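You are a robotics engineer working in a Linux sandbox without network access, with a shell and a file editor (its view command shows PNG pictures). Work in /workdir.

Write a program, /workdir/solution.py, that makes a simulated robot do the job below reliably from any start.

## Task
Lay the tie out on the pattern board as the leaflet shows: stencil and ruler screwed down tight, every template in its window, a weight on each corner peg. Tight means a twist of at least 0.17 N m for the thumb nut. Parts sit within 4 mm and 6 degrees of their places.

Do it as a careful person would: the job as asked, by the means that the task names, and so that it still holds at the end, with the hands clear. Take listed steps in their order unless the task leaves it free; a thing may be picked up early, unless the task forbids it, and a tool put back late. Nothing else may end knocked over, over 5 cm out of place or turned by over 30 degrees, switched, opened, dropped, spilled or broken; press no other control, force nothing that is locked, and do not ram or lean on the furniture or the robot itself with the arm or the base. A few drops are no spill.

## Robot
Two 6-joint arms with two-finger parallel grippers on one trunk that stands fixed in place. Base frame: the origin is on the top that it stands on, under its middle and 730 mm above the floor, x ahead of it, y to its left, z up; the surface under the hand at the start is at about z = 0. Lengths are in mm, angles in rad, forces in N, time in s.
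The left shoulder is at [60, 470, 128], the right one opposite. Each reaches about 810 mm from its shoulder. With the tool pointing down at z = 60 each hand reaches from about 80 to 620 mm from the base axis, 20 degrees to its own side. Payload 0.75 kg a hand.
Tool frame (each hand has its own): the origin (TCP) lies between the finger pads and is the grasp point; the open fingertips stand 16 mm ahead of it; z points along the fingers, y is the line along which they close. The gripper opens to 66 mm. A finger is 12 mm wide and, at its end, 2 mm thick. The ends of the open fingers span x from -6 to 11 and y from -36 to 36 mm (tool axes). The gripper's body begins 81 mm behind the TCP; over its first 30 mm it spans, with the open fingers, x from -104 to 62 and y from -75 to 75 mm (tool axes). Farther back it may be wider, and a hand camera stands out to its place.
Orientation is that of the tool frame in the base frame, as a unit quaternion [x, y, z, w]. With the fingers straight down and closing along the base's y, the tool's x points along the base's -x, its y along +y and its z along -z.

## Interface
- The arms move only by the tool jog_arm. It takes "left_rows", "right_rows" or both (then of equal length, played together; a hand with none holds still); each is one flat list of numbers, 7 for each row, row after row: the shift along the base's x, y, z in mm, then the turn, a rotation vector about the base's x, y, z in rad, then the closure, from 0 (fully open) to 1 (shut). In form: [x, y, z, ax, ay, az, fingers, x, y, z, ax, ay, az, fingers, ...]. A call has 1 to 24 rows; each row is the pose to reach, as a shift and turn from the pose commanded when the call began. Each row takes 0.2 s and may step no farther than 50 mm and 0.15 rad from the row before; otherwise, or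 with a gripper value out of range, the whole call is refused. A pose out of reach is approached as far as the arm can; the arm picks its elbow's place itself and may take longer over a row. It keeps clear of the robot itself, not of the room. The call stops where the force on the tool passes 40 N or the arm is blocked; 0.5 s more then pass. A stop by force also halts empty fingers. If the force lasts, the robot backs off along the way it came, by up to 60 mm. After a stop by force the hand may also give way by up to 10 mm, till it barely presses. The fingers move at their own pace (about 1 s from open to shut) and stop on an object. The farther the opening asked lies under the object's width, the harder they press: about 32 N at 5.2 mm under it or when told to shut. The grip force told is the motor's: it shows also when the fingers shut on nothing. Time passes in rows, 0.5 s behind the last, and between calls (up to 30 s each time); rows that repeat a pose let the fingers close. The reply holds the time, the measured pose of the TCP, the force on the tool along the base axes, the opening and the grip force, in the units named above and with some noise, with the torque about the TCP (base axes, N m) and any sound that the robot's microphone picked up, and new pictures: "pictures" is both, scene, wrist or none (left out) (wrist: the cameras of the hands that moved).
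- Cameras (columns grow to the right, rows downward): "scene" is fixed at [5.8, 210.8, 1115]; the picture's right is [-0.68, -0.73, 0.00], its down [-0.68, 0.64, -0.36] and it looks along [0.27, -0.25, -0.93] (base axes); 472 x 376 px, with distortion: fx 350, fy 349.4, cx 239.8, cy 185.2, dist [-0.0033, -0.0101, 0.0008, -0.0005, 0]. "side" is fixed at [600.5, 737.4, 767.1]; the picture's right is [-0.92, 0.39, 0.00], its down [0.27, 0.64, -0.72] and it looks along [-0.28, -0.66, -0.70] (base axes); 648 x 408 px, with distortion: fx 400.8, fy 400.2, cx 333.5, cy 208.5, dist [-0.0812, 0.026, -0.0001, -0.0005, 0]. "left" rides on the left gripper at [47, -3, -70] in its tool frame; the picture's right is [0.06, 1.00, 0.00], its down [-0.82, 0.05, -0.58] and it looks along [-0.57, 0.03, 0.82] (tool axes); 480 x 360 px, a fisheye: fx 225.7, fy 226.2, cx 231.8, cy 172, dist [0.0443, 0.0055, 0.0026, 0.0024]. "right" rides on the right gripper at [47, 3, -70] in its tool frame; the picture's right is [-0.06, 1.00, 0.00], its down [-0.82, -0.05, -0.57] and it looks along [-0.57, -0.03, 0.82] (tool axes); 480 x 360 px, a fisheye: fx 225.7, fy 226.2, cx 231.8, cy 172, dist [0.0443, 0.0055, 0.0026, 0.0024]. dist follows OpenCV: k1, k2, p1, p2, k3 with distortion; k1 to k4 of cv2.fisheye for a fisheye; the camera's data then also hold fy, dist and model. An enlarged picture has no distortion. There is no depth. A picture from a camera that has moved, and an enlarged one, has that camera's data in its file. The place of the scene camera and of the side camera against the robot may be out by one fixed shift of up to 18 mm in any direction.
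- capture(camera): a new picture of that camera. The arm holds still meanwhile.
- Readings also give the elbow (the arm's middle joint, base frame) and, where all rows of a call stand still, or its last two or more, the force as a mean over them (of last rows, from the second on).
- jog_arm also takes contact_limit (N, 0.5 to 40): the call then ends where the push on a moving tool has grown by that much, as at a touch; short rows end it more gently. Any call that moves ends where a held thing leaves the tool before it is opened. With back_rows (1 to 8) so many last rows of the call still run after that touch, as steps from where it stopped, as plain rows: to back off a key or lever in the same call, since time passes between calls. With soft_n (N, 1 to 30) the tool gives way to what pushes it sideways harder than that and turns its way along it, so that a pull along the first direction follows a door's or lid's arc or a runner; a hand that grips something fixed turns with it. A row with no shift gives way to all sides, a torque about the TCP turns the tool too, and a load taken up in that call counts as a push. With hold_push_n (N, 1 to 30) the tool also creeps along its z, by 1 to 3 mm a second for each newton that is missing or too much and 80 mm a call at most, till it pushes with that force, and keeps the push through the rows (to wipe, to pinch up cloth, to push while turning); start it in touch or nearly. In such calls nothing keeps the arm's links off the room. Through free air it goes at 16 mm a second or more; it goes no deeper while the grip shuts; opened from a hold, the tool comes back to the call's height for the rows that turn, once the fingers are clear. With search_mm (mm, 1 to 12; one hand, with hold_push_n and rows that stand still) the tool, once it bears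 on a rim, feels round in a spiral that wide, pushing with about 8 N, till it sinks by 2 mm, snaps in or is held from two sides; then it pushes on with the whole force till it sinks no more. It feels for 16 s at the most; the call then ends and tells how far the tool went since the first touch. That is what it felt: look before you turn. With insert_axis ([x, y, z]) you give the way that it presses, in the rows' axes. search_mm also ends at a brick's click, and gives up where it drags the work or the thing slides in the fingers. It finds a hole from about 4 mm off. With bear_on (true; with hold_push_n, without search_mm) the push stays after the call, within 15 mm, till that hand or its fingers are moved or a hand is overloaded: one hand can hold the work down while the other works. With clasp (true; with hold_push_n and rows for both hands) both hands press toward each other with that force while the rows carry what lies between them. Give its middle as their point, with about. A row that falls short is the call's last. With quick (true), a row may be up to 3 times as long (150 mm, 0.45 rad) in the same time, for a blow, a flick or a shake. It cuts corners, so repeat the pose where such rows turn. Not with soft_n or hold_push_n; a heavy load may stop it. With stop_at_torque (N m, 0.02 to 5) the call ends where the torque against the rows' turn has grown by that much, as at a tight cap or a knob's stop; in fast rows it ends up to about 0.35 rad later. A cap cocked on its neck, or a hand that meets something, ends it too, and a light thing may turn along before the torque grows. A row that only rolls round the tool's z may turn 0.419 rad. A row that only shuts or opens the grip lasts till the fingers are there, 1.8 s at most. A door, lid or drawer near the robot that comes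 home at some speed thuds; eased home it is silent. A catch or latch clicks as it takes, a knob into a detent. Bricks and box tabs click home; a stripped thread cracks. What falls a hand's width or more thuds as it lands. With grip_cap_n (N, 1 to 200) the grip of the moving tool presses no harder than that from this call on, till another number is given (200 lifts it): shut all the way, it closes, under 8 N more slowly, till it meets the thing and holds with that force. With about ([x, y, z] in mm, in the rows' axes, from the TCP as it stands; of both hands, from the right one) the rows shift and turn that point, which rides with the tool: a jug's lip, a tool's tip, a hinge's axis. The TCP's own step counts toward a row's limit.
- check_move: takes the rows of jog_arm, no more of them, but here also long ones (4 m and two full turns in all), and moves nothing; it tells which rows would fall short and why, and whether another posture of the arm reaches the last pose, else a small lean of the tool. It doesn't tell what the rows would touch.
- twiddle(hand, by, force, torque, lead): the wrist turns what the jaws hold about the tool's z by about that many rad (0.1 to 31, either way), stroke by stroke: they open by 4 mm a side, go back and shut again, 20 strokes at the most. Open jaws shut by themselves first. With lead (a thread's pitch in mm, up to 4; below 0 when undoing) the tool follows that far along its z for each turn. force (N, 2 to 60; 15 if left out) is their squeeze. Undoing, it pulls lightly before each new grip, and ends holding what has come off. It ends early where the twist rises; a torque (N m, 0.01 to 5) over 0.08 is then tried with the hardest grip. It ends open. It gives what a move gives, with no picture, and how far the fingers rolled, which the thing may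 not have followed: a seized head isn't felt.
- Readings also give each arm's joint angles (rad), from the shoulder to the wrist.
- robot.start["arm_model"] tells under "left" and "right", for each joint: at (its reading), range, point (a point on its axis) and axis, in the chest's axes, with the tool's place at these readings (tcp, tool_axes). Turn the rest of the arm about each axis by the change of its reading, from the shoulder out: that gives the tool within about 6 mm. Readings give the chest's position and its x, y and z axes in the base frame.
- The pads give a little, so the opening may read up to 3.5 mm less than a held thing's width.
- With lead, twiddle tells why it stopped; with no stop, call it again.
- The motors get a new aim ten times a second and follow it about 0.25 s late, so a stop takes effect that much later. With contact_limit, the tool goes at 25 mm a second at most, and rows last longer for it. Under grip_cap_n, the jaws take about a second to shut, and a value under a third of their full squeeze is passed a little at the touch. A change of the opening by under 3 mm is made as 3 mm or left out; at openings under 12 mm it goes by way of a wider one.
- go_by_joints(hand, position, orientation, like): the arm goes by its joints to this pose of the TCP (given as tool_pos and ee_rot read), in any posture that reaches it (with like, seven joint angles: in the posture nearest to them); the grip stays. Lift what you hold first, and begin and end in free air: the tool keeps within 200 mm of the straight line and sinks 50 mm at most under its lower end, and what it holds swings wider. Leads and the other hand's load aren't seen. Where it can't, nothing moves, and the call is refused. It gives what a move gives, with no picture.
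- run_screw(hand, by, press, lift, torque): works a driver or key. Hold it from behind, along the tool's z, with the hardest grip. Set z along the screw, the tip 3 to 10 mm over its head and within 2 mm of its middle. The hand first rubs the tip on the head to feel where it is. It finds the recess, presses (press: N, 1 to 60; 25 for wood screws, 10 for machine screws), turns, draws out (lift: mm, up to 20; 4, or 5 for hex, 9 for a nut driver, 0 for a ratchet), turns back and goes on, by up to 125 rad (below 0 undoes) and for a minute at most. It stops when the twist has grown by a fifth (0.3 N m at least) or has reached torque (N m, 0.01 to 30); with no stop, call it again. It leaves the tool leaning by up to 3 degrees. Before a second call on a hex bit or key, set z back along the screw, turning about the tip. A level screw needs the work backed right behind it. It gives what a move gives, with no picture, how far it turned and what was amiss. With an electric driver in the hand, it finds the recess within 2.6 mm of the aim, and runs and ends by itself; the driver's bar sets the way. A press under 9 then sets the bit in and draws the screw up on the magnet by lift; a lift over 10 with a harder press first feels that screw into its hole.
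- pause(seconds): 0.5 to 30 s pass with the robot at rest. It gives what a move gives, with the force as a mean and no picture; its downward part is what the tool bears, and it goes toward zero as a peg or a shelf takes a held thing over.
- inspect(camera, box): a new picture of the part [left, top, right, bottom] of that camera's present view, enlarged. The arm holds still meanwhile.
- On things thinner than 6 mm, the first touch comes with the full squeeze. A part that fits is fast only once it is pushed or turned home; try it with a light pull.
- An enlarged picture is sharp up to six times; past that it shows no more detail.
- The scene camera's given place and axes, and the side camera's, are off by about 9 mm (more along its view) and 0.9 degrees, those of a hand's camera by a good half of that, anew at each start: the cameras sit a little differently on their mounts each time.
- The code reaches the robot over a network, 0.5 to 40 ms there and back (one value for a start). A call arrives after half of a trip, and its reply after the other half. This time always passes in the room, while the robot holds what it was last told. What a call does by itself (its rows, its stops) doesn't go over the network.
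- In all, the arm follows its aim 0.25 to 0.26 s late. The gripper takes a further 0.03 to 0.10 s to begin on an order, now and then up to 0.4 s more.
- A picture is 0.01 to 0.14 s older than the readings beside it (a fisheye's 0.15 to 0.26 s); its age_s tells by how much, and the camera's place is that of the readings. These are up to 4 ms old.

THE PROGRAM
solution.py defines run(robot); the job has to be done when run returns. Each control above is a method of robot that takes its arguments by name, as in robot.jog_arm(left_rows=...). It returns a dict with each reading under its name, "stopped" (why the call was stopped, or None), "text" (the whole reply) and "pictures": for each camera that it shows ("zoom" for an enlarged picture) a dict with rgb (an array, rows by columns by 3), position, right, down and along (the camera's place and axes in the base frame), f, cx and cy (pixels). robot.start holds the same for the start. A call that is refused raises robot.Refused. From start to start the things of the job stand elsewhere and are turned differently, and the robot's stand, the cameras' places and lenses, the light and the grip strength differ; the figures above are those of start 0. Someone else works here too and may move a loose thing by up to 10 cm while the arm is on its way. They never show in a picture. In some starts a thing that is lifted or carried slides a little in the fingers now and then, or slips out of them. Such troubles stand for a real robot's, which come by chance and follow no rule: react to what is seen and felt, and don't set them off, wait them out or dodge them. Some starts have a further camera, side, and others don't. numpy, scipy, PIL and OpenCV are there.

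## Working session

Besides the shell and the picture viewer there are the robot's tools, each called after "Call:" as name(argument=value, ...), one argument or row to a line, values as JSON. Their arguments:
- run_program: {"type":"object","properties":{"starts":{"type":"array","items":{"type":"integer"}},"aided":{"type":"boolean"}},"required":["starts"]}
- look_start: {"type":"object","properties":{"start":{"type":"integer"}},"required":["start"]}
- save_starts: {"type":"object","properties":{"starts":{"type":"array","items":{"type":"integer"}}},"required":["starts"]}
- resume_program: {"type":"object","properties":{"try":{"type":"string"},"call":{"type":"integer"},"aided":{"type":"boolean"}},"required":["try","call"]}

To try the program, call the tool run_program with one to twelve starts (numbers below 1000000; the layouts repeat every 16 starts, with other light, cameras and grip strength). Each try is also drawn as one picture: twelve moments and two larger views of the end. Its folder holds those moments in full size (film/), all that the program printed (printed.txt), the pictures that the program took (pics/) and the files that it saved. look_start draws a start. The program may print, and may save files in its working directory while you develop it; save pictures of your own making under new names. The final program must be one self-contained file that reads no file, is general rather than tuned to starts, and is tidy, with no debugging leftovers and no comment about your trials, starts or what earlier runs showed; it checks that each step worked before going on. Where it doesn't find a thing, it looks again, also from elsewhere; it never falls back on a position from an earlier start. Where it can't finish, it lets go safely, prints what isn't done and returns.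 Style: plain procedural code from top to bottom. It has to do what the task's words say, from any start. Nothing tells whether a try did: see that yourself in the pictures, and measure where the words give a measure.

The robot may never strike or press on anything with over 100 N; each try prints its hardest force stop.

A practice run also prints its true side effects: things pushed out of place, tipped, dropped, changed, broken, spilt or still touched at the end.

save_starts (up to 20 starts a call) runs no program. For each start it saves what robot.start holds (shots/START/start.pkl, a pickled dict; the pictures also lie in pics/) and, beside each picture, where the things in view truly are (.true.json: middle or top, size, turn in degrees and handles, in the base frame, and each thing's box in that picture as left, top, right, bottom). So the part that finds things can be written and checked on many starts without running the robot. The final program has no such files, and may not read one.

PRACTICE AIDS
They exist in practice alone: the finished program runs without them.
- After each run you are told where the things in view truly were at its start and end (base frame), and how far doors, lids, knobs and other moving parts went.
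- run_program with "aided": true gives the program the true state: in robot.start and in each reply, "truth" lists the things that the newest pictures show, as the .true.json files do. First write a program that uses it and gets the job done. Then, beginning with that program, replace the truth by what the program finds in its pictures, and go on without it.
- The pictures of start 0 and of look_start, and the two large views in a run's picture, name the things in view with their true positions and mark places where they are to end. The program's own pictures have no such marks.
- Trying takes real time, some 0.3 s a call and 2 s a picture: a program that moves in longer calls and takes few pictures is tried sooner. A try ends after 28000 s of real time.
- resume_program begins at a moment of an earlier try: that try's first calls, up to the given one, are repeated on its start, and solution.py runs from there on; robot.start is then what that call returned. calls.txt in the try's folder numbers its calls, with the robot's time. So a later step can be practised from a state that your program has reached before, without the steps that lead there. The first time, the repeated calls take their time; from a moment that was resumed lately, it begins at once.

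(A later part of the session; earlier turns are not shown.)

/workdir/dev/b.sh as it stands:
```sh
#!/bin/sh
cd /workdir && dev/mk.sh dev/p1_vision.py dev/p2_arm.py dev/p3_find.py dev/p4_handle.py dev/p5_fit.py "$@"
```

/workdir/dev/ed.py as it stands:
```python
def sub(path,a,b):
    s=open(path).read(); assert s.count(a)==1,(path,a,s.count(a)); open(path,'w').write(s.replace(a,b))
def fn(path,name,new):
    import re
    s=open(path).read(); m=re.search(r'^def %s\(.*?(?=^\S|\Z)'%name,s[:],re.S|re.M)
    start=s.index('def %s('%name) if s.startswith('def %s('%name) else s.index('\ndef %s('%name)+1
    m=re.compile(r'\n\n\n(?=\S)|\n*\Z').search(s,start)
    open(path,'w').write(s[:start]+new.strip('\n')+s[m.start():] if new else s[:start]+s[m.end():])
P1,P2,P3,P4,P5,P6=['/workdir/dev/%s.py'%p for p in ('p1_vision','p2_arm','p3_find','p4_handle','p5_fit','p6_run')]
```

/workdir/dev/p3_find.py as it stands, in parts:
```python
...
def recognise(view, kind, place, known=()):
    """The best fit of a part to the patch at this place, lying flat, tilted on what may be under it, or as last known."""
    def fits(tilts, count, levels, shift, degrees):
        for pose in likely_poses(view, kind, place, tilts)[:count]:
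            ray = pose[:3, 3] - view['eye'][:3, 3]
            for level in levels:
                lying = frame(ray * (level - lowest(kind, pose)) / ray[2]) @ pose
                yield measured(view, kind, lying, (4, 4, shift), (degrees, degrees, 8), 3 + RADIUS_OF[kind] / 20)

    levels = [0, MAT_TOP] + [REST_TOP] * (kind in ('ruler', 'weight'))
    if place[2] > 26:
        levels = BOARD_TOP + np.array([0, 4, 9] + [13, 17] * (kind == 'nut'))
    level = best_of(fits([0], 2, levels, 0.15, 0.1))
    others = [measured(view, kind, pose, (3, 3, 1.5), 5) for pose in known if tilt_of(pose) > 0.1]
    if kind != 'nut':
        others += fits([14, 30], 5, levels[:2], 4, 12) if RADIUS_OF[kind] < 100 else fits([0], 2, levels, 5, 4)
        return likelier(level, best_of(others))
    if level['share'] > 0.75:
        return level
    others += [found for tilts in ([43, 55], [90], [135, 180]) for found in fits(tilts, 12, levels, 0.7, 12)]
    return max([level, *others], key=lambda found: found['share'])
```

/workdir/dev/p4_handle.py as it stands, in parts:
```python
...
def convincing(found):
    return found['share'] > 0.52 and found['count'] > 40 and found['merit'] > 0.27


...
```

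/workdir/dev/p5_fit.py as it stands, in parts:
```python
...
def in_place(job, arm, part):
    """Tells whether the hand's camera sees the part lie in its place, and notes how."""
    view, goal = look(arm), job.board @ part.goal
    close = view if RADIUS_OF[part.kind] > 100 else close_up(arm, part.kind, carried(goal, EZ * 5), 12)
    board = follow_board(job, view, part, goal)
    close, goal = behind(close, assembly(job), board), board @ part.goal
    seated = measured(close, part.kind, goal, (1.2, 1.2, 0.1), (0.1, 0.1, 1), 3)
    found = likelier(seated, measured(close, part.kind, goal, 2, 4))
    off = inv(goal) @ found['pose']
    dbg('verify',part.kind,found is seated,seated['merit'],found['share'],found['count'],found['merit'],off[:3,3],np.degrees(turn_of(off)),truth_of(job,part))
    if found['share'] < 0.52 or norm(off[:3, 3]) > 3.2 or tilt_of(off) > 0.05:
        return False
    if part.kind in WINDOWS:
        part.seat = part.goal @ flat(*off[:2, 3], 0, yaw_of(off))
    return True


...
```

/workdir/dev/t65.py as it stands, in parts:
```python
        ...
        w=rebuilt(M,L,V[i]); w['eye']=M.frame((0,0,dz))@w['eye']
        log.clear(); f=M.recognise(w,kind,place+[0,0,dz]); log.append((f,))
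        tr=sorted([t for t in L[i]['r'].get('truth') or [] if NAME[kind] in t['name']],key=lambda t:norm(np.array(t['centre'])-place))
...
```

```bash
cd /workdir; sed -i 's/; log.append((f,))/; log or log.append((f,))/' dev/t65.py; sed -i 's/level = best_of(fits(\[0\], 2, levels, 0.15, 0.1))/level = best_of(fits([0], 2, levels, 0.5, 0.5))/' dev/p3_find.py; python3 dev/t65.py t 024_start0 024_start2 > /tmp/a.txt 2>&1 & python3 dev/t65.py t 024_start7 024_start14 > /tmp/b.txt 2>&1; wait; cat /tmp/a.txt /tmp/b.txt | cut -c9-150 | awk '{r=$12/($7+1e-9); printf "%s  ratio %.2f\n",$0,r}' | sed 's/locate/L/; s/spot/S/'
```

```text
0 106 S yellow 0.09  27 0.05 z-0.2 t0 | 0.11  35 0.09 z-1.8 t37 => 37 no (19.0, 17, 836)  ratio 700.00
0 107 S yellow 0.12  43 0.09 z-0.1 t0 | 0.17  35 0.09 z8.2 t30 => 0 no (19.0, 17, 886)  ratio 388.89
0 112 S blue 0.89 140 0.28 z9.4 t1 | 1.00 130 0.35 z11.9 t2 => 1 OK (21.0, 0, 7)  ratio 464.29
0 113 S orange 1.00 101 0.51 z8.7 t1 | 1.00 101 0.52 z8.6 t2 => 1 OK (21.0, 0, 21)  ratio 198.04
0 114 S pink 0.94 151 0.42 z9.5 t1 | 0.96 184 0.46 z11.1 t3 => 1 OK (21.0, 0, 7)  ratio 438.10
0 115 S purple 1.00 191 0.47 z10.3 t0 | 1.00 203 0.52 z11.2 t1 => 0 OK (21.0, 0, 7)  ratio 431.91
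0 116 S teal 0.98 138 0.36 z9.9 t1 | 0.96 140 0.40 z11.4 t1 => 1 OK (21.0, 0, 9)  ratio 388.89
0 120 S yellow 0.63 109 0.25 z0.2 t1 | 0.99 185 0.49 z1.1 t16 => 16 OK (19.0, 17, 10)  ratio 740.00
0 124 S red 0.91 170 0.38 z9.0 t1 | 0.96 177 0.40 z9.2 t2 => 1 OK (21.0, 0, 10)  ratio 465.79
0 446 L blue 1.00 141 0.35 z10.2 t1 | 0.76  94 0.26 z10.0 t6 => 1 OK (21.0, 0, 5)  ratio 268.57
0 473 L red 1.00 136 0.40 z10.2 t0 | 1.00 129 0.41 z10.1 t2 => 0 OK (21.0, 0, 8)  ratio 322.50
0 495 L red 0.85 137 0.28 z1.1 t1 | 0.79  76 0.28 z-1.9 t8 => 1 OK (12.0, 0, 7)  ratio 271.43
0 524 L orange 1.00 193 0.49 z9.6 t1 | 1.00 174 0.52 z10.2 t1 => 1 OK (21.0, 0, 10)  ratio 355.10
0 547 L purple 0.97 178 0.44 z9.9 t0 | 0.96 177 0.45 z10.0 t1 => 0 OK (21.0, 0, 7)  ratio 402.27
0 580 L yellow 0.60 105 0.20 z8.6 t0 | 1.00 175 0.44 z1.6 t16 => 16 OK (18.0, 17, 10)  ratio 875.00
0 611 L teal 0.99 157 0.47 z10.3 t1 | 0.98 147 0.49 z11.2 t1 => 1 OK (21.0, 0, 9)  ratio 312.77
0 633 L teal 0.79 110 0.32 z0.3 t1 | 0.80 144 0.41 z2.6 t1 => 1 OK (12.0, 0, 6)  ratio 450.00
0 664 L pink 0.98 125 0.44 z10.3 t0 | 0.97 124 0.45 z10.5 t0 => 0 OK (21.0, 0, 7)  ratio 281.82
2 106 S yellow 0.18  25 0.05 z9.0 t0 | 0.09  37 0.09 z0.9 t36 => 36 no (21.0, 0, 753)  ratio 740.00
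2 111 S blue 0.91 175 0.31 z9.2 t1 | 0.97 182 0.33 z10.6 t2 => 1 OK (21.0, 0, 5)  ratio 587.10
2 112 S orange 0.98  96 0.52 z8.7 t1 | 0.98  95 0.54 z6.6 t2 => 1 OK (21.0, 0, 11)  ratio 182.69
2 113 S pink 0.94 154 0.42 z9.5 t1 | 1.00 155 0.49 z11.3 t3 => 1 OK (21.0, 0, 3)  ratio 369.05
2 114 S purple 1.00 165 0.41 z9.6 t1 | 1.00 193 0.42 z10.5 t2 => 1 OK (21.0, 0, 2)  ratio 470.73
2 115 S red 1.00 175 0.34 z9.2 t1 | 1.00 178 0.36 z9.8 t2 => 1 OK (21.0, 0, 5)  ratio 523.53
2 119 S yellow 1.00 181 0.44 z9.1 t1 | 0.91 110 0.33 z9.9 t8 => 1 OK (21.0, 0, 3)  ratio 250.00
2 123 S teal 0.99 164 0.37 z9.3 t1 | 1.00 165 0.39 z10.0 t1 => 1 OK (21.0, 0, 4)  ratio 445.95
7 110 S blue 0.95 190 0.38 z9.2 t1 | 1.00 196 0.40 z9.8 t2 => 1 OK (21.0, 0, 5)  ratio 515.79
7 111 S orange 1.00 121 0.47 z8.3 t1 | 1.00 121 0.48 z8.1 t2 => 1 OK (21.0, 0, 6)  ratio 257.45
7 112 S pink 0.94 155 0.43 z9.2 t1 | 1.00 169 0.44 z10.1 t2 => 1 OK (21.0, 0, 8)  ratio 393.02
7 113 S purple 1.00 161 0.41 z9.1 t0 | 0.99 159 0.41 z6.7 t5 => 0 OK (21.0, 0, 6)  ratio 387.80
7 114 S red 1.00 135 0.34 z9.0 t1 | 1.00 135 0.36 z9.1 t1 => 1 OK (21.0, 0, 6)  ratio 397.06
7 115 S teal 0.94 181 0.39 z8.8 t1 | 0.94 152 0.40 z9.6 t1 => 1 OK (21.0, 0, 7)  ratio 389.74
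7 119 S yellow 0.53  69 0.22 z9.1 t0 | 0.95 152 0.43 z0.1 t19 => 19 OK (18.0, 20, 7)  ratio 690.91
7 465 L blue 0.98 104 0.40 z10.0 t0 | 0.90  84 0.31 z5.7 t10 => 0 OK (21.0, 0, 5)  ratio 210.00
7 487 L blue 0.95 138 0.37 z0.0 t0 | 0.98 139 0.39 z0.2 t0 => 0 OK (12.0, 0, 4)  ratio 375.68
7 514 L red 1.00 118 0.44 z9.4 t1 | 1.00 117 0.44 z9.4 t1 => 1 OK (21.0, 0, 6)  ratio 265.91
7 535 L red 0.79 117 0.33 z0.0 t1 | 0.86 116 0.31 z-3.6 t10 => 1 OK (12.0, 0, 3)  ratio 351.52
7 576 L orange 1.00 146 0.48 z8.9 t1 | 1.00 146 0.48 z8.9 t1 => 1 OK (21.0, 0, 8)  ratio 304.17
7 601 L purple 0.99 190 0.43 z8.7 t1 | 1.00 192 0.44 z8.5 t1 => 1 OK (21.0, 0, 5)  ratio 446.51
7 809 L purple 1.00 184 0.43 z8.8 t1 | 1.00 196 0.42 z8.3 t2 => 1 OK (21.0, 0, 4)  ratio 455.81
7 916 L yellow 0.50  71 0.15 z0.1 t0 | 0.96 118 0.44 z-0.6 t19 => 19 OK (17.0, 19, 4)  ratio 786.67
7 941 L teal 1.00 119 0.47 z9.7 t1 | 1.00 119 0.48 z9.9 t1 => 1 OK (21.0, 0, 7)  ratio 253.19
7 965 L teal 1.00 145 0.48 z0.5 t1 | 0.99 143 0.49 z0.6 t1 => 1 OK (12.0, 0, 2)  ratio 297.92
7 1155 L teal 0.83  77 0.38 z-0.1 t0 | 0.83  77 0.31 z-8.4 t12 => 0 OK (12.0, 0, 3)  ratio 202.63
7 1328 L teal 0.99 141 0.46 z0.3 t1 | 0.99 142 0.47 z0.4 t1 => 1 OK (12.0, 0, 3)  ratio 308.70
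7 1409 L pink 1.00 143 0.44 z10.4 t0 | 0.89 142 0.42 z10.9 t2 => 0 OK (21.0, 0, 7)  ratio 322.73
7 1433 L pink 1.00 136 0.32 z0.2 t1 | 0.98 126 0.33 z-0.1 t6 => 1 OK (12.0, 0, 2)  ratio 393.75
7 1435 L pink 1.00 139 0.34 z0.3 t1 | 0.98 128 0.34 z0.1 t5 => 1 OK (12.0, 0, 2)  ratio 376.47
14 107 S yellow 0.05  36 0.09 z8.9 t0 | 0.25  62 0.12 z-5.0 t38 => 38 no (21.0, 0, 815)  ratio 688.89
14 112 S blue 1.00 159 0.36 z9.0 t1 | 1.00 124 0.37 z10.8 t0 => 1 OK (21.0, 0, 5)  ratio 344.44
14 113 S pink 0.94 153 0.41 z9.0 t1 | 0.94 153 0.42 z9.8 t2 => 1 OK (21.0, 0, 3)  ratio 373.17
14 114 S purple 1.00 190 0.45 z8.8 t1 | 1.00 180 0.48 z8.3 t2 => 1 OK (21.0, 0, 1)  ratio 400.00
14 115 S red 1.00 139 0.40 z9.1 t1 | 1.00 124 0.36 z9.5 t6 => 1 OK (21.0, 0, 0)  ratio 310.00
14 116 S teal 0.44  48 0.13 z9.0 t0 | 0.96 201 0.48 z-3.0 t34 => 34 OK (17.0, 34, 7)  ratio 1546.15
14 121 S yellow 1.00 187 0.45 z8.5 t1 | 1.00 155 0.45 z9.4 t2 => 1 OK (21.0, 0, 2)  ratio 344.44
14 125 S orange 1.00 188 0.40 z9.7 t1 | 0.78 131 0.27 z4.4 t12 => 1 OK (21.0, 0, 4)  ratio 327.50
14 433 L blue 1.00 134 0.43 z10.0 t1 | 1.00 111 0.44 z10.3 t2 => 1 OK (21.0, 0, 4)  ratio 258.14
14 462 L blue 1.00 136 0.42 z0.5 t1 | 0.96 135 0.42 z-0.6 t12 => 1 OK (12.0, 0, 0)  ratio 321.43
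14 497 S blue 0.83 132 0.37 z28.4 t1 | 0.94 154 0.37 z21.9 t13 => 1 OK (39.0, 8, 5)  ratio 416.22
14 500 L blue 0.85  97 0.25 z28.0 t1 | 1.00 118 0.45 z26.4 t9 => 9 OK (39.0, 8, 3)  ratio 472.00
14 559 L red 0.99 114 0.46 z9.6 t1 | 0.99  96 0.37 z5.9 t10 => 1 OK (21.0, 0, 0)  ratio 208.70
14 583 L red 0.99 139 0.38 z0.5 t1 | 0.85 112 0.28 z-2.5 t8 => 1 OK (12.0, 0, 3)  ratio 294.74
14 645 L orange 1.00 137 0.48 z10.2 t1 | 1.00 156 0.46 z9.5 t3 => 1 OK (21.0, 0, 4)  ratio 325.00
14 674 L purple 0.99 192 0.45 z9.0 t0 | 0.99 193 0.46 z8.8 t1 => 0 OK (21.0, 0, 1)  ratio 428.89
14 683 L purple 0.00   4 0.03 z9.0 t0 | 0.00   1 0.02 z7.8 t20 => 0 no (21.0, 0, 90)  ratio 33.33
14 687 S purple 0.99 158 0.35 z8.9 t0 | 0.99 175 0.35 z7.8 t1 => 0 OK (21.0, 0, 2)  ratio 500.00
14 690 L purple 0.98 187 0.44 z9.3 t0 | 0.99 189 0.44 z9.2 t1 => 0 OK (21.0, 0, 1)  ratio 429.55
14 741 L yellow 0.97 151 0.44 z9.3 t0 | 0.97 168 0.41 z7.3 t3 => 0 OK (21.0, 0, 2)  ratio 381.82
14 796 L teal 0.61  63 0.19 z0.5 t1 | 0.90 134 0.43 z1.7 t25 => 25 OK (17.0, 29, 9)  ratio 705.26
14 820 L teal 0.87 147 0.33 z0.9 t1 | 0.80 154 0.35 z1.4 t2 => 1 OK (12.0, 0, 2)  ratio 466.67
14 849 L pink 0.95 117 0.45 z10.4 t1 | 0.95 117 0.46 z10.7 t1 => 1 OK (21.0, 0, 2)  ratio 260.00
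14 871 L pink 0.97 152 0.39 z0.5 t1 | 0.77 128 0.30 z-8.4 t19 => 1 OK (12.0, 0, 4)  ratio 328.21
14 1040 L pink 0.97 134 0.39 z0.7 t1 | 0.97 142 0.38 z0.5 t2 => 1 OK (12.0, 0, 3)  ratio 364.10
```

```bash
cd /workdir/dev; python3 - <<'E'
from ed import *
sub(P3,"levels, 0.5, 0.5))","levels, 0.5, 0.4))")
sub(P4,"found['merit'] > 0.27","found['merit'] > 0.2")
sub(P5,"(1.2, 1.2, 0.1), (0.1, 0.1, 1), 3)","(1.2, 1.2, 0.3), (0.3, 0.3, 1), 3)")
E
cd ..; dev/b.sh dev/p6_run.py
```

```text
(no output)
```

Call:
run_program(
  starts=[1,2,3,4,5,6,7,8,9,10,11,12],
  aided=true,
)

```text
start 1: the program ran to its end; ended at 1366 s after 983 calls; force stops 0; side effects: none; picture: runs/025_start1/film.png
truly, at the start (base frame, mm): pattern board middle [395.0, -10.0, 28.0], turned -90.0 degrees; tie stencil middle [409.0, 354.0, 21.0], turned -15.0 degrees; guide ruler middle [230.0, -10.0, 20.0], turned -90.0 degrees; knot template middle [396.0, -434.0, 21.0], turned -3.0 degrees; upper blade template middle [520.0, -265.0, 20.0], turned 155.0 degrees; middle blade template middle [314.0, -434.0, 21.0], turned 2.0 degrees; lower blade template middle [310.0, -260.0, 21.0], turned -100.0 degrees; tip template middle [470.0, -434.0, 21.0], turned 161.0 degrees; collar template middle [501.0, -349.0, 21.0], turned 5.0 degrees; collar template middle [394.0, -300.0, 21.0], turned -126.0 degrees; pattern weight middle [228.0, 175.0, 20.0], turned -90.0 degrees; pattern weight middle [228.0, -195.0, 20.0], turned -90.0 degrees; pattern weight middle [228.0, -285.0, 20.0], turned -90.0 degrees; pattern weight middle [228.0, -375.0, 20.0], turned -90.0 degrees; thumb nut middle [103.0, 110.0, 8.0], turned 139.0 degrees; thumb nut middle [237.0, 376.0, 17.0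], turned -104.0 degrees
truly, at the end (base frame, mm): pattern board middle [394.0, -11.0, 28.0], turned -90.0 degrees; tie stencil middle [394.0, -10.0, 37.0], turned -90.0 degrees; guide ruler middle [331.0, -11.0, 31.0], turned 90.0 degrees; knot template middle [416.0, 72.0, 37.0], turned -90.0 degrees; upper blade template middle [418.0, 30.0, 37.0], turned -90.0 degrees; middle blade template middle [418.0, -8.0, 37.0], turned -90.0 degrees; lower blade template middle [417.0, -47.0, 37.0], turned -90.0 degrees; tip template middle [415.0, -83.0, 37.0], turned -90.0 degrees; collar template middle [379.0, 71.0, 37.0], turned -90.0 degrees; collar template middle [453.0, 71.0, 37.0], turned -90.0 degrees; pattern weight middle [470.0, 147.0, 28.0], turned -100.0 degrees; pattern weight middle [470.0, -168.0, 28.0], turned -60.0 degrees; pattern weight middle [319.0, 147.0, 28.0], turned 175.0 degrees; pattern weight middle [319.0, -169.0, 28.0], turned -64.0 degrees; thumb nut middle [331.0, 84.0, 41.0], turned 115.0 degrees; thumb nut middle [331.0, -106.0, 41.0], turned -47.0 degrees
] locate weight 0.8 98 0.56 [ 219.5  -374.16   16.16] [-1.5   1.18 -0.2 ] 0.88
[925] at grip [0.95 0.36 0.03 0.14]
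[926] closed 48.3 [0.88 0.16 0.03 0.14]
[932] hold 0.78 99 0.5 [ 0.32  0.48 -0.43] [-0.62 -0.86 -0.19]
[932] sighted 0.83 496 [ 1.16 -1.24  0.02] [-0.12  0.    0.14]
[933] tap 0 1 [-0.11  1.71 15.65] [-0.33 -0.09  0.09]
[934]     press [-0.15  1.34 13.11] [-0.7, -0.4, 0.3]
[935]     press [-0.55  0.77  9.73] [-1.2, -1.2, -0.6]
[936]     press [-1.07  0.    6.85] [-0.2, -0.5, 0.8]
[937] down 0.85 [-0.81 -0.51  0.85]
[938] down -2 [-0.42 -0.13  0.5 ]
[944] sighted 0.81 477 [-0.22 -0.12  0.01] [-0.1   0.04  0.04]
[944] verify weight True 0.58 0.86 74 0.58 [-0.35 -0.42  0.89] [ 0.11 -0.05  0.01] TRUE z 28 tilt 0
[950] sighted 0.78 488 [ 0.8   0.44 -0.44] [0.   0.04 0.05]
[950] verify blue True 0.26 1.0 104 0.26 [0.59 0.99 0.94] [-0.44 -0.39 -0.27] TRUE z 37 tilt 0
[952] sighted 0.78 482 [-0.02 -0.32 -0.33] [0.02 0.02 0.  ]
[952] verify red True 0.34 0.85 138 0.34 [0.03 0.26 1.35] [-0.27 -0.49 -0.18] TRUE z 37 tilt 0
[954] sighted 0.76 476 [-0.03  0.01 -0.38] [0.01 0.   0.01]
[954] verify teal True 0.36 1.0 107 0.36 [ 1.41  0.42 -0.19] [-0.14  0.04 -0.18] TRUE z 37 tilt 0
[956] sighted 0.78 484 [ 0.01 -0.11 -0.33] [ 0.02  0.04 -0.01]
[956] verify pink True 0.3 1.0 99 0.3 [0.32 0.39 1.36] [ 0.03  0.2  -0.37] TRUE z 37 tilt 0
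[959] sighted 0.77 383 [-0.73  0.91 -1.2 ] [ 0.07 -0.17 -0.19]
[959] verify weight True 0.39 0.74 78 0.39 [ 1.15 -0.88  0.87] [-0.1  -0.56 -0.16] TRUE z 28 tilt 0
[962] sighted 0.84 451 [ 0.27  0.99 -0.68] [ 0.03  0.16 -0.13]
[962] verify weight True 0.33 0.62 59 0.33 [ 0.48 -2.02  0.7 ] [-0.18 -0.33 -0.16] TRUE z 28 tilt 0
[967] sighted 0.82 515 [ 1.64 -0.73  0.07] [ 0.1  -0.03  0.25]
[967] verify orange True 0.34 0.72 120 0.34 [0.4  0.3  0.08] [-0.09  0.03  0.23] TRUE z 37 tilt 0
[969] sighted 0.86 545 [-0.37 -0.35  0.07] [ 0.08 -0.02 -0.01]
[969] verify purple True 0.36 1.0 155 0.36 [-0.24  0.13 -0.15] [0.16 0.07 0.03] TRUE z 37 tilt 0
[972] sighted 0.85 528 [0.6  0.63 0.32] [ 0.09 -0.12 -0.07]
[972] verify yellow True 0.36 0.96 164 0.36 [-0.05  0.17  0.56] [0.24 0.31 0.4 ] TRUE z 37 tilt 0
[975] sighted 0.76 377 [-0.99 -0.51 -0.34] [0.07 0.07 0.18]
[975] verify weight True 0.54 0.88 94 0.54 [0.74 0.68 1.17] [ 0.3  -0.43  0.02] TRUE z 28 tilt 0
[978] sighted 0.82 478 [ 0.61 -0.68  0.06] [ 0.07 -0.01  0.01]
[978] verify weight True 0.54 0.83 83 0.54 [-0.45 -0.08  0.55] [ 0.38 -0.11 -0.05] TRUE z 28 tilt 0
The tie is laid out.

start 2: the program ran to its end; ended at 1401 s after 1013 calls; force stops 0; side effects: none; picture: runs/025_start2/film.png
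truly, at the start (base frame, mm): pattern board middle [395.0, -10.0, 28.0], turned -90.0 degrees; tie stencil middle [334.0, 358.0, 21.0], turned -82.0 degrees; guide ruler middle [230.0, -10.0, 20.0], turned -90.0 degrees; knot template middle [391.0, -337.0, 21.0], turned -70.0 degrees; upper blade template middle [483.0, -268.0, 21.0], turned -110.0 degrees; middle blade template middle [306.0, -381.0, 21.0], turned 81.0 degrees; lower blade template middle [310.0, -260.0, 21.0], turned -100.0 degrees; tip template middle [402.0, -426.0, 21.0], turned 146.0 degrees; collar template middle [474.0, -335.0, 21.0], turned -110.0 degrees; collar template middle [498.0, -424.0, 21.0], turned -149.0 degrees; pattern weight middle [228.0, 175.0, 20.0], turned -90.0 degrees; pattern weight middle [228.0, -195.0, 20.0], turned -90.0 degrees; pattern weight middle [228.0, -285.0, 20.0], turned -90.0 degrees; pattern weight middle [228.0, -375.0, 20.0], turned -90.0 degrees; thumb nut middle [177.0, 364.0, 11.0], turned -17.0 degrees; thumb nut middle [133.0, 351.0, 8.0], turned -48.0 degrees
truly, at the end (base frame, mm): pattern board middle [392.0, -11.0, 28.0], turned -90.0 degrees; tie stencil middle [393.0, -10.0, 37.0], turned -90.0 degrees; guide ruler middle [330.0, -9.0, 31.0], turned 90.0 degrees; knot template middle [416.0, 73.0, 37.0], turned -90.0 degrees; upper blade template middle [417.0, 31.0, 37.0], turned -90.0 degrees; middle blade template middle [416.0, -6.0, 37.0], turned -91.0 degrees; lower blade template middle [416.0, -47.0, 37.0], turned -90.0 degrees; tip template middle [414.0, -83.0, 37.0], turned -90.0 degrees; collar template middle [378.0, 71.0, 37.0], turned -90.0 degrees; collar template middle [453.0, 70.0, 37.0], turned -90.0 degrees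; pattern weight middle [467.0, 148.0, 28.0], turned -115.0 degrees; pattern weight middle [466.0, -169.0, 28.0], turned -58.0 degrees; pattern weight middle [318.0, 147.0, 28.0], turned 146.0 degrees; pattern weight middle [317.0, -169.0, 28.0], turned -48.0 degrees; thumb nut middle [330.0, 85.0, 41.0], turned -47.0 degrees; thumb nut middle [329.0, -105.0, 41.0], turned 35.0 degrees
eight 0.73 93 0.57 [ 228.93 -372.91   16.28] [-0.03  1.25 -0.35] 0.85
[954] at grip [0.64 1.17 0.36 0.34]
[955] closed 48.3 [1.08 0.45 0.36 0.74]
[961] hold 0.8 104 0.54 [-0.14  0.49 -0.52] [-0.32 -0.58  0.06]
[961] sighted 0.8 466 [ 0.34 -1.61  0.04] [-0.02  0.14  0.16]
[963] tap 0 2 [-0.57  0.37 16.54] [-0.48 -0.31 -0.1 ]
[964]     press [-0.4  -0.33 13.33] [-1.3, -1.8, 0.1]
[965]     press [-0.78 -0.07 11.55] [-1.4, -0.5, 0.6]
[966]     press [-0.88  0.08  8.55] [-1.2, -0.7, 0.2]
[967] down 2.55 [-0.06  0.84  3.44]
[968] down -2 [-0.11  0.7   0.13]
[974] sighted 0.76 445 [-0.18  0.89 -0.07] [-0.02  0.15 -0.12]
[974] verify weight True 0.49 0.87 78 0.49 [ 0.05 -0.21  0.04] [-0.47 -0.23  0.17] TRUE z 28 tilt 0
[980] sighted 0.81 494 [ 0.11  0.24 -0.52] [0.01 0.13 0.08]
[980] verify blue True 0.31 0.96 124 0.31 [0.74 2.2  1.21] [-0.71 -0.37 -0.26] TRUE z 37 tilt 0
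[982] sighted 0.8 492 [ 0.02  0.19 -0.42] [-0.03  0.08 -0.05]
[982] verify red True 0.37 1.0 134 0.37 [0.81 0.82 0.87] [-0.62 -0.44 -0.04] TRUE z 37 tilt 0
[984] sighted 0.79 481 [-0.01 -0.21 -0.41] [-0.    0.1   0.01]
[984] verify teal True 0.34 0.75 87 0.34 [-1.03  0.52 -0.06] [-0.14  0.04 -0.1 ] TRUE z 37 tilt 0
[986] sighted 0.79 482 [-0.    0.13 -0.32] [-0.04  0.09 -0.02]
[986] verify pink True 0.41 1.0 83 0.41 [-0.02  0.46  1.46] [-0.24 -0.03 -0.03] TRUE z 37 tilt 0
[989] sighted 0.75 312 [-0.37  0.92 -1.37] [0.06 0.03 0.06]
[989] verify weight True 0.51 0.84 83 0.51 [-0.65  0.08  1.25] [-0.16 -0.23 -0.01] TRUE z 28 tilt 0
[992] sighted 0.85 463 [ 0.17  0.54 -0.55] [-0.04  0.15 -0.29]
[992] verify weight True 0.47 0.85 83 0.47 [ 0.17 -2.01  0.52] [ 0.64  0.14 -0.22] TRUE z 28 tilt 0
[997] sighted 0.85 545 [ 1.36 -0.48  0.03] [0.08 0.18 0.24]
[997] verify orange True 0.34 0.98 143 0.34 [-0.46 -0.18  0.93] [ 0.11 -0.62 -0.06] TRUE z 37 tilt 0
[999] sighted 0.86 567 [-0.24 -0.25 -0.02] [0.05 0.21 0.01]
[999] verify purple True 0.3 0.86 153 0.3 [-0.22 -0.03 -0.13] [ 0.06 -0.36 -0.45] TRUE z 37 tilt 0
[1002] sighted 0.86 526 [0.23 0.02 0.02] [-0.02  0.17  0.14]
[1002] verify yellow True 0.3 0.93 147 0.3 [0.05 1.74 0.15] [ 0.61  0.2  -0.67] TRUE z 37 tilt 0
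[1005] sighted 0.6 348 [-0.93 -0.12 -0.96] [ 0.01  0.05 -0.02]
[1005] verify weight True 0.6 0.82 83 0.6 [-1.36  0.24  1.06] [0.07 0.07 0.05] TRUE z 28 tilt 0
[1008] sighted 0.81 461 [ 0.39 -0.97 -0.11] [-0.    0.11 -0.01]
[1008] verify weight True 0.49 0.73 73 0.49 [-0.39  0.44  0.44] [ 0.12 -0.04  0.1 ] TRUE z 28 tilt 0
The tie is laid out.

start 3: the program ran to its end; ended at 1458 s after 1062 calls; force stops 0; side effects: none; picture: runs/025_start3/film.png
truly, at the start (base frame, mm): pattern board middle [394.0, -26.0, 28.0], turned -90.0 degrees; tie stencil middle [330.0, 355.0, 21.0], turned -19.0 degrees; guide ruler middle [229.0, -25.0, 20.0], turned -90.0 degrees; knot template middle [307.0, -359.0, 21.0], turned 2.0 degrees; upper blade template middle [469.0, -330.0, 21.0], turned -165.0 degrees; middle blade template middle [369.0, -450.0, 21.0], turned 17.0 degrees; lower blade template middle [307.0, -275.0, 21.0], turned -100.0 degrees; tip template middle [487.0, -428.0, 21.0], turned 170.0 degrees; collar template middle [387.0, -353.0, 21.0], turned -28.0 degrees; collar template middle [387.0, -281.0, 21.0], turned -75.0 degrees; pattern weight middle [228.0, 160.0, 20.0], turned -90.0 degrees; pattern weight middle [225.0, -210.0, 20.0], turned -90.0 degrees; pattern weight middle [225.0, -300.0, 20.0], turned -90.0 degrees; pattern weight middle [224.0, -390.0, 20.0], turned -90.0 degrees; thumb nut middle [80.0, 249.0, 8.0], turned 140.0 degrees; thumb nut middle [125.0, 155.0, 8.0], turned -111.0 degrees
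truly, at the end (base frame, mm): pattern board middle [391.0, -26.0, 28.0], turned -90.0 degrees; tie stencil middle [392.0, -25.0, 37.0], turned -90.0 degrees; guide ruler middle [328.0, -27.0, 31.0], turned 90.0 degrees; knot template middle [414.0, 57.0, 37.0], turned -90.0 degrees; upper blade template middle [415.0, 15.0, 37.0], turned -89.0 degrees; middle blade template middle [415.0, -24.0, 37.0], turned -90.0 degrees; lower blade template middle [415.0, -63.0, 37.0], turned -90.0 degrees; tip template middle [412.0, -98.0, 37.0], turned -90.0 degrees; collar template middle [377.0, 56.0, 37.0], turned -90.0 degrees; collar template middle [451.0, 55.0, 37.0], turned -90.0 degrees; pattern weight middle [467.0, 131.0, 28.0], turned -111.0 degrees; pattern weight middle [465.0, -184.0, 28.0], turned -55.0 degrees; pattern weight middle [316.0, 133.0, 28.0], turned -150.0 degrees; pattern weight middle [316.0, -184.0, 28.0], turned -48.0 degrees; thumb nut middle [328.0, -121.0, 41.0], turned -154.0 degrees; thumb nut middle [329.0, 69.0, 41.0], turned -102.0 degrees
5 0.11]
[1009] hold 0.77 100 0.48 [-0.14  0.51 -0.15] [-0.25  0.26 -0.04]
[1009] sighted 0.84 504 [ 0.12 -1.74 -0.54] [-0.13 -0.06  0.05]
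[1011] tap 0 2 [ 1.52  0.85 15.4 ] [-0.26  0.33  0.09]
[1012]     press [ 1.72  1.23 13.58] [0.8, 0.6, 0.7]
[1013]     press [0.88 0.16 9.38] [-0.4, 0.1, 0.6]
[1014] down 3.38 [ 0.65 -0.01  3.56]
[1015] down -2 [1.01 0.53 0.86]
[1021] sighted 0.84 513 [ 0.45 -0.01  0.24] [-0.02 -0.1   0.13]
[1021] verify weight True 0.48 0.88 80 0.48 [ 0.43 -0.09  0.72] [-0.41 -0.13 -0.07] TRUE z 28 tilt 0
[1026] sighted 0.77 488 [ 0.28  0.38 -0.3 ] [-0.09  0.12 -0.09]
[1026] verify blue True 0.29 0.77 101 0.29 [0.86 1.82 0.68] [-0.52 -0.26  0.8 ] TRUE z 37 tilt 0
[1028] sighted 0.75 467 [-0.44  0.58 -0.4 ] [-0.05  0.12  0.02]
[1028] verify red True 0.31 0.71 119 0.31 [0.49 0.72 0.61] [-0.44 -0.3   0.07] TRUE z 37 tilt 0
[1030] sighted 0.76 469 [ 0.   -0.15 -0.49] [-0.01  0.1  -0.03]
[1030] verify teal True 0.3 0.68 76 0.3 [-1.06  1.06 -0.37] [-0.36 -0.03  0.12] TRUE z 37 tilt 0
[1032] sighted 0.74 457 [-0.1   0.17 -0.54] [-0.05  0.1   0.01]
[1032] verify pink True 0.38 1.0 97 0.38 [1.21 1.08 1.05] [-0.13 -0.24  0.03] TRUE z 37 tilt 0
[1035] sighted 0.77 335 [-0.27  1.03 -1.05] [-0.03  0.03 -0.05]
[1035] verify weight False 0.29 0.8 89 0.52 [ 0.65 -1.41  2.16] [-5.98 -0.78 -5.5 ] TRUE z 28 tilt 0
[1038] sighted 0.84 115 [ 0.37 -1.27 -1.37] [-0.09  0.16  0.12]
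[1038] verify weight True 0.63 0.91 86 0.63 [-0.15  0.35  0.84] [ 0.02  0.22 -0.41] TRUE z 28 tilt 0
[1041] sighted 0.82 463 [-0.92  0.01 -0.3 ] [-0.19  0.11 -0.81]
[1041] verify weight True 0.48 0.78 77 0.48 [0.41 0.08 0.49] [ 0.03 -0.08  0.06] TRUE z 28 tilt 0
[1046] sighted 0.79 514 [ 3.59  1.33 -0.58] [-0.14 -0.05  0.64]
[1046] verify orange True 0.3 0.74 118 0.3 [ 1.45  0.46 -0.5 ] [-0.17  0.11  0.13] TRUE z 37 tilt 0
[1048] sighted 0.84 546 [-0.09 -0.05 -0.19] [-0.15 -0.02  0.  ]
[1048] verify purple True 0.33 0.9 152 0.33 [ 0.54 -0.32 -0.2 ] [ 0.13 -0.43 -0.27] TRUE z 37 tilt 0
[1051] sighted 0.8 507 [-0.41 -0.33  0.14] [ 0.01 -0.03 -0.02]
[1051] verify yellow True 0.41 0.97 169 0.41 [0.9  0.32 0.14] [ 0.17 -0.23 -0.07] TRUE z 37 tilt 0
[1054] sighted 0.85 453 [ 0.74 -0.03 -0.29] [-0.03  0.15  0.36]
[1054] verify weight True 0.52 0.88 87 0.52 [-0.26  1.24  0.25] [0.   0.24 0.18] TRUE z 28 tilt 0
[1057] sighted 0.83 485 [ 0.11 -0.74 -0.1 ] [-0.09  0.02 -0.25]
[1057] verify weight True 0.49 0.83 84 0.49 [0.98 0.44 0.36] [-0.38 -0.2  -0.02] TRUE z 28 tilt 0
The tie is laid out.

start 4: the program ran to its end; ended at 2780 s after 1926 calls; force stops 0; side effects: none; picture: runs/025_start4/film.png
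truly, at the start (base frame, mm): pattern board middle [395.0, -10.0, 28.0], turned -90.0 degrees; tie stencil middle [385.0, 374.0, 21.0], turned 90.0 degrees; guide ruler middle [230.0, -10.0, 20.0], turned -90.0 degrees; knot template middle [405.0, -357.0, 21.0], turned 32.0 degrees; upper blade template middle [504.0, -268.0, 21.0], turned -78.0 degrees; middle blade template middle [310.0, -408.0, 21.0], turned -80.0 degrees; lower blade template middle [310.0, -260.0, 21.0], turned -100.0 degrees; tip template middle [407.0, -444.0, 21.0], turned -105.0 degrees; collar template middle [524.0, -335.0, 19.0], turned 21.0 degrees; collar template middle [391.0, -265.0, 21.0], turned -75.0 degrees; pattern weight middle [228.0, 175.0, 20.0], turned -90.0 degrees; pattern weight middle [228.0, -195.0, 20.0], turned -90.0 degrees; pattern weight middle [228.0, -285.0, 20.0], turned -90.0 degrees; pattern weight middle [228.0, -375.0, 20.0], turned -90.0 degrees; thumb nut middle [81.0, 293.0, 8.0], turned 171.0 degrees; thumb nut middle [261.0, 390.0, 17.0], turned 60.0 degrees
truly, at the end (base frame, mm): pattern board middle [395.0, -18.0, 28.0], turned -92.0 degrees; tie stencil middle [395.0, -17.0, 37.0], turned -92.0 degrees; guide ruler middle [332.0, -17.0, 31.0], turned -92.0 degrees; knot template middle [420.0, 63.0, 37.0], turned -92.0 degrees; upper blade template middle [420.0, 21.0, 37.0], turned -92.0 degrees; middle blade template middle [419.0, -15.0, 37.0], turned -92.0 degrees; lower blade template middle [417.0, -55.0, 37.0], turned -92.0 degrees; tip template middle [414.0, -91.0, 37.0], turned -92.0 degrees; collar template middle [383.0, 63.0, 37.0], turned -92.0 degrees; collar template middle [457.0, 60.0, 37.0], turned -92.0 degrees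; pattern weight middle [474.0, 137.0, 28.0], turned -126.0 degrees; pattern weight middle [464.0, -178.0, 28.0], turned -67.0 degrees; pattern weight middle [325.0, 143.0, 28.0], turned 174.0 degrees; pattern weight middle [315.0, -175.0, 28.0], turned -64.0 degrees; thumb nut middle [329.0, -111.0, 41.0], turned -77.0 degrees; thumb nut middle [335.0, 79.0, 41.0], turned -2.0 degrees
[1868] locate weight 0.83 101 0.6 [ 226.76 -374.82   17.76] [0.52 0.41 1.33] 0.92
[1870] at grip [1.47 0.49 0.12 0.09]
[1871] closed 48.5 [0.61 0.41 0.12 0.09]
[1877] hold 0.75 92 0.47 [-0.21  0.28  0.44] [-0.54 -0.43  0.06]
[1877] sighted 0.8 494 [ 0.94 -1.14 -0.12] [-0.08  0.26  0.17]
[1878] tap 0 1 [ 0.03 -0.02 14.61] [-0.26 -0.06  0.06]
[1879]     press [-0.45 -0.59 11.74] [-1.2, -1.2, 0.1]
[1880]     press [-0.63 -1.08  9.66] [-0.6, 0.4, 1.9]
[1881] down 3.66 [-0.01 -0.54  4.93]
[1882] down -2 [-0.54 -0.75  0.2 ]
[1888] sighted 0.77 482 [ 0.06 -0.11  0.38] [-0.01  0.22 -0.05]
[1888] verify weight True 0.38 0.71 60 0.38 [-0.38 -0.96 -0.36] [-0.35 -0.12  0.12] TRUE z 28 tilt 0
[1893] sighted 0.8 495 [-0.39  0.2  -0.83] [-0.12  0.13 -0.07]
[1893] verify blue True 0.25 0.92 112 0.25 [0.72 0.03 0.42] [-0.09 -0.5   0.08] TRUE z 37 tilt 0
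[1895] sighted 0.8 494 [-0.44  0.5  -1.06] [-0.08  0.13 -0.02]
[1895] verify red True 0.28 0.81 129 0.28 [-0.16  0.04  1.32] [-0.1  -0.48 -0.01] TRUE z 37 tilt 0
[1897] sighted 0.79 487 [-0.04 -0.02 -1.14] [-0.08  0.1   0.  ]
[1897] verify teal True 0.32 1.0 128 0.32 [ 0.74 -0.27  0.92] [-0.26 -0.76 -0.36] TRUE z 37 tilt 0
[1899] sighted 0.81 503 [-0.03 -0.03 -0.96] [-0.06  0.17  0.01]
[1899] verify pink True 0.32 1.0 115 0.32 [0.36 0.28 1.44] [-0.29  0.21  0.08] TRUE z 37 tilt 0
[1902] sighted 0.73 324 [-0.45  0.33 -1.73] [ 0.15 -0.1   0.01]
[1902] verify weight True 0.48 0.78 80 0.48 [-0.21 -0.17  1.04] [-0.1  -0.15  0.26] TRUE z 28 tilt 0
[1905] sighted 0.87 481 [ 1.05  0.45 -0.35] [-0.1   0.14 -0.17]
[1905] verify weight True 0.51 0.79 78 0.51 [-0.6   0.03  0.91] [ 0.29 -0.02  0.21] TRUE z 28 tilt 0
[1910] sighted 0.81 514 [ 0.4   0.17 -0.88] [0.1  0.09 0.27]
[1910] verify orange True 0.33 0.97 127 0.33 [-0.33 -0.22  1.  ] [ 0.25 -0.45 -0.22] TRUE z 37 tilt 0
[1912] sighted 0.8 512 [-0.43 -0.52 -0.69] [0.03 0.11 0.02]
[1912] verify purple True 0.33 0.99 153 0.33 [-0.62 -0.02  0.46] [ 0.32 -0.21 -0.39] TRUE z 37 tilt 0
[1915] sighted 0.77 477 [-0.15 -0.52 -1.13] [0.12 0.17 0.23]
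[1915] verify yellow True 0.36 0.94 138 0.36 [-0.32  1.    0.83] [ 0.24 -0.44 -0.47] TRUE z 37 tilt 0
[1918] sighted 0.59 157 [-0.38  2.46 -1.3 ] [-0.16 -0.28 -0.27]
[1918] verify weight True 0.46 0.79 76 0.46 [ 0.08 -1.88  0.79] [ 0.32  0.31 -0.28] TRUE z 28 tilt 0
[1921] sighted 0.76 441 [ 1.11 -2.81 -0.49] [0.06 0.18 0.05]
[1921] verify weight True 0.47 0.81 75 0.47 [-0.55 -1.11  0.48] [-0.28 -0.25  0.19] TRUE z 28 tilt 0
The tie is laid out.

start 5: the program ran to its end; ended at 1251 s after 908 calls; force stops 0; side effects: none; picture: runs/025_start5/film.png
truly, at the start (base frame, mm): pattern board middle [390.0, -1.0, 28.0], turned -90.0 degrees; tie stencil middle [407.0, 400.0, 21.0], turned 19.0 degrees; guide ruler middle [225.0, -3.0, 20.0], turned -90.0 degrees; knot template middle [389.0, -328.0, 21.0], turned -70.0 degrees; upper blade template middle [303.0, -352.0, 21.0], turned -70.0 degrees; middle blade template middle [340.0, -441.0, 21.0], turned -171.0 degrees; lower blade template middle [308.0, -252.0, 21.0], turned -100.0 degrees; tip template middle [450.0, -411.0, 21.0], turned -148.0 degrees; collar template middle [473.0, -326.0, 21.0], turned -110.0 degrees; collar template middle [398.0, -264.0, 21.0], turned 163.0 degrees; pattern weight middle [222.0, 182.0, 20.0], turned -90.0 degrees; pattern weight middle [225.0, -188.0, 20.0], turned -90.0 degrees; pattern weight middle [226.0, -278.0, 20.0], turned -90.0 degrees; pattern weight middle [227.0, -368.0, 20.0], turned -90.0 degrees; thumb nut middle [209.0, 401.0, 17.0], turned -91.0 degrees; thumb nut middle [76.0, 256.0, 8.0], turned -12.0 degrees
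truly, at the end (base frame, mm): pattern board middle [387.0, 0.0, 28.0], turned -90.0 degrees; tie stencil middle [387.0, 0.0, 37.0], turned -90.0 degrees; guide ruler middle [324.0, -1.0, 31.0], turned -90.0 degrees; knot template middle [409.0, 81.0, 37.0], turned -90.0 degrees; upper blade template middle [411.0, 39.0, 37.0], turned -90.0 degrees; middle blade template middle [411.0, 2.0, 37.0], turned -90.0 degrees; lower blade template middle [411.0, -38.0, 37.0], turned -90.0 degrees; tip template middle [409.0, -73.0, 37.0], turned -90.0 degrees; collar template middle [373.0, 80.0, 37.0], turned -90.0 degrees; collar template middle [445.0, 81.0, 37.0], turned -90.0 degrees; pattern weight middle [460.0, 158.0, 28.0], turned -127.0 degrees; pattern weight middle [462.0, -158.0, 28.0], turned -50.0 degrees; pattern weight middle [310.0, 158.0, 28.0], turned 156.0 degrees; pattern weight middle [313.0, -159.0, 28.0], turned -82.0 degrees; thumb nut middle [324.0, -95.0, 41.0], turned -81.0 degrees; thumb nut middle [323.0, 95.0, 41.0], turned -31.0 degrees
] INSTALL weight right 0.01 False 50 0.0
[851] locate weight 0.77 94 0.56 [ 228.81 -366.91   16.86] [-4.42  2.22  7.26] 0.54
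[853] at grip [1.48 0.04 0.33 0.26]
[854] closed 48.8 [0.94 1.56 0.34 0.11]
[860] hold 0.88 114 0.64 [-0.07  0.44 -0.14] [ 0.4   0.18 -0.12]
[860] sighted 0.83 492 [-1.55 -2.59 -1.89] [-0.53  0.64  0.08]
[861] tap 0 1 [ 1.37  0.24 14.63] [ 0.24 -0.3   0.02]
[862]     press [ 1.04  0.81 13.82] [-1.6, -0.6, 2.1]
[863]     press [0.4  1.34 8.73] [-0.7, -2.1, 0.2]
[864] down 2.73 [1.47 1.92 3.24]
[865] down -2 [1.62 2.07 3.14]
[871] sighted 0.83 512 [ 1.65  1.34 -0.1 ] [ 0.04  0.21 -0.01]
[871] verify weight True 0.56 0.9 80 0.56 [-0.38  0.19  0.11] [-0.5  -0.32 -0.25] TRUE z 28 tilt 0
[876] sighted 0.8 507 [ 0.36  0.76 -0.69] [0.07 0.19 0.  ]
[876] verify blue False 0.25 0.94 120 0.35 [-0.12  0.21  2.89] [-0.83 -0.06 -0.76] TRUE z 37 tilt 0
[878] sighted 0.81 509 [-0.33  0.35 -0.46] [ 0.1   0.2  -0.01]
[878] verify red True 0.3 0.74 123 0.3 [ 0.64 -1.01  0.89] [-0.14 -0.54  0.07] TRUE z 37 tilt 0
[880] sighted 0.8 502 [-0.02  0.15 -0.57] [0.06 0.21 0.02]
[880] verify yellow True 0.39 0.99 140 0.39 [ 1.27 -0.62  0.46] [-0.27  0.01 -0.29] TRUE z 37 tilt 0
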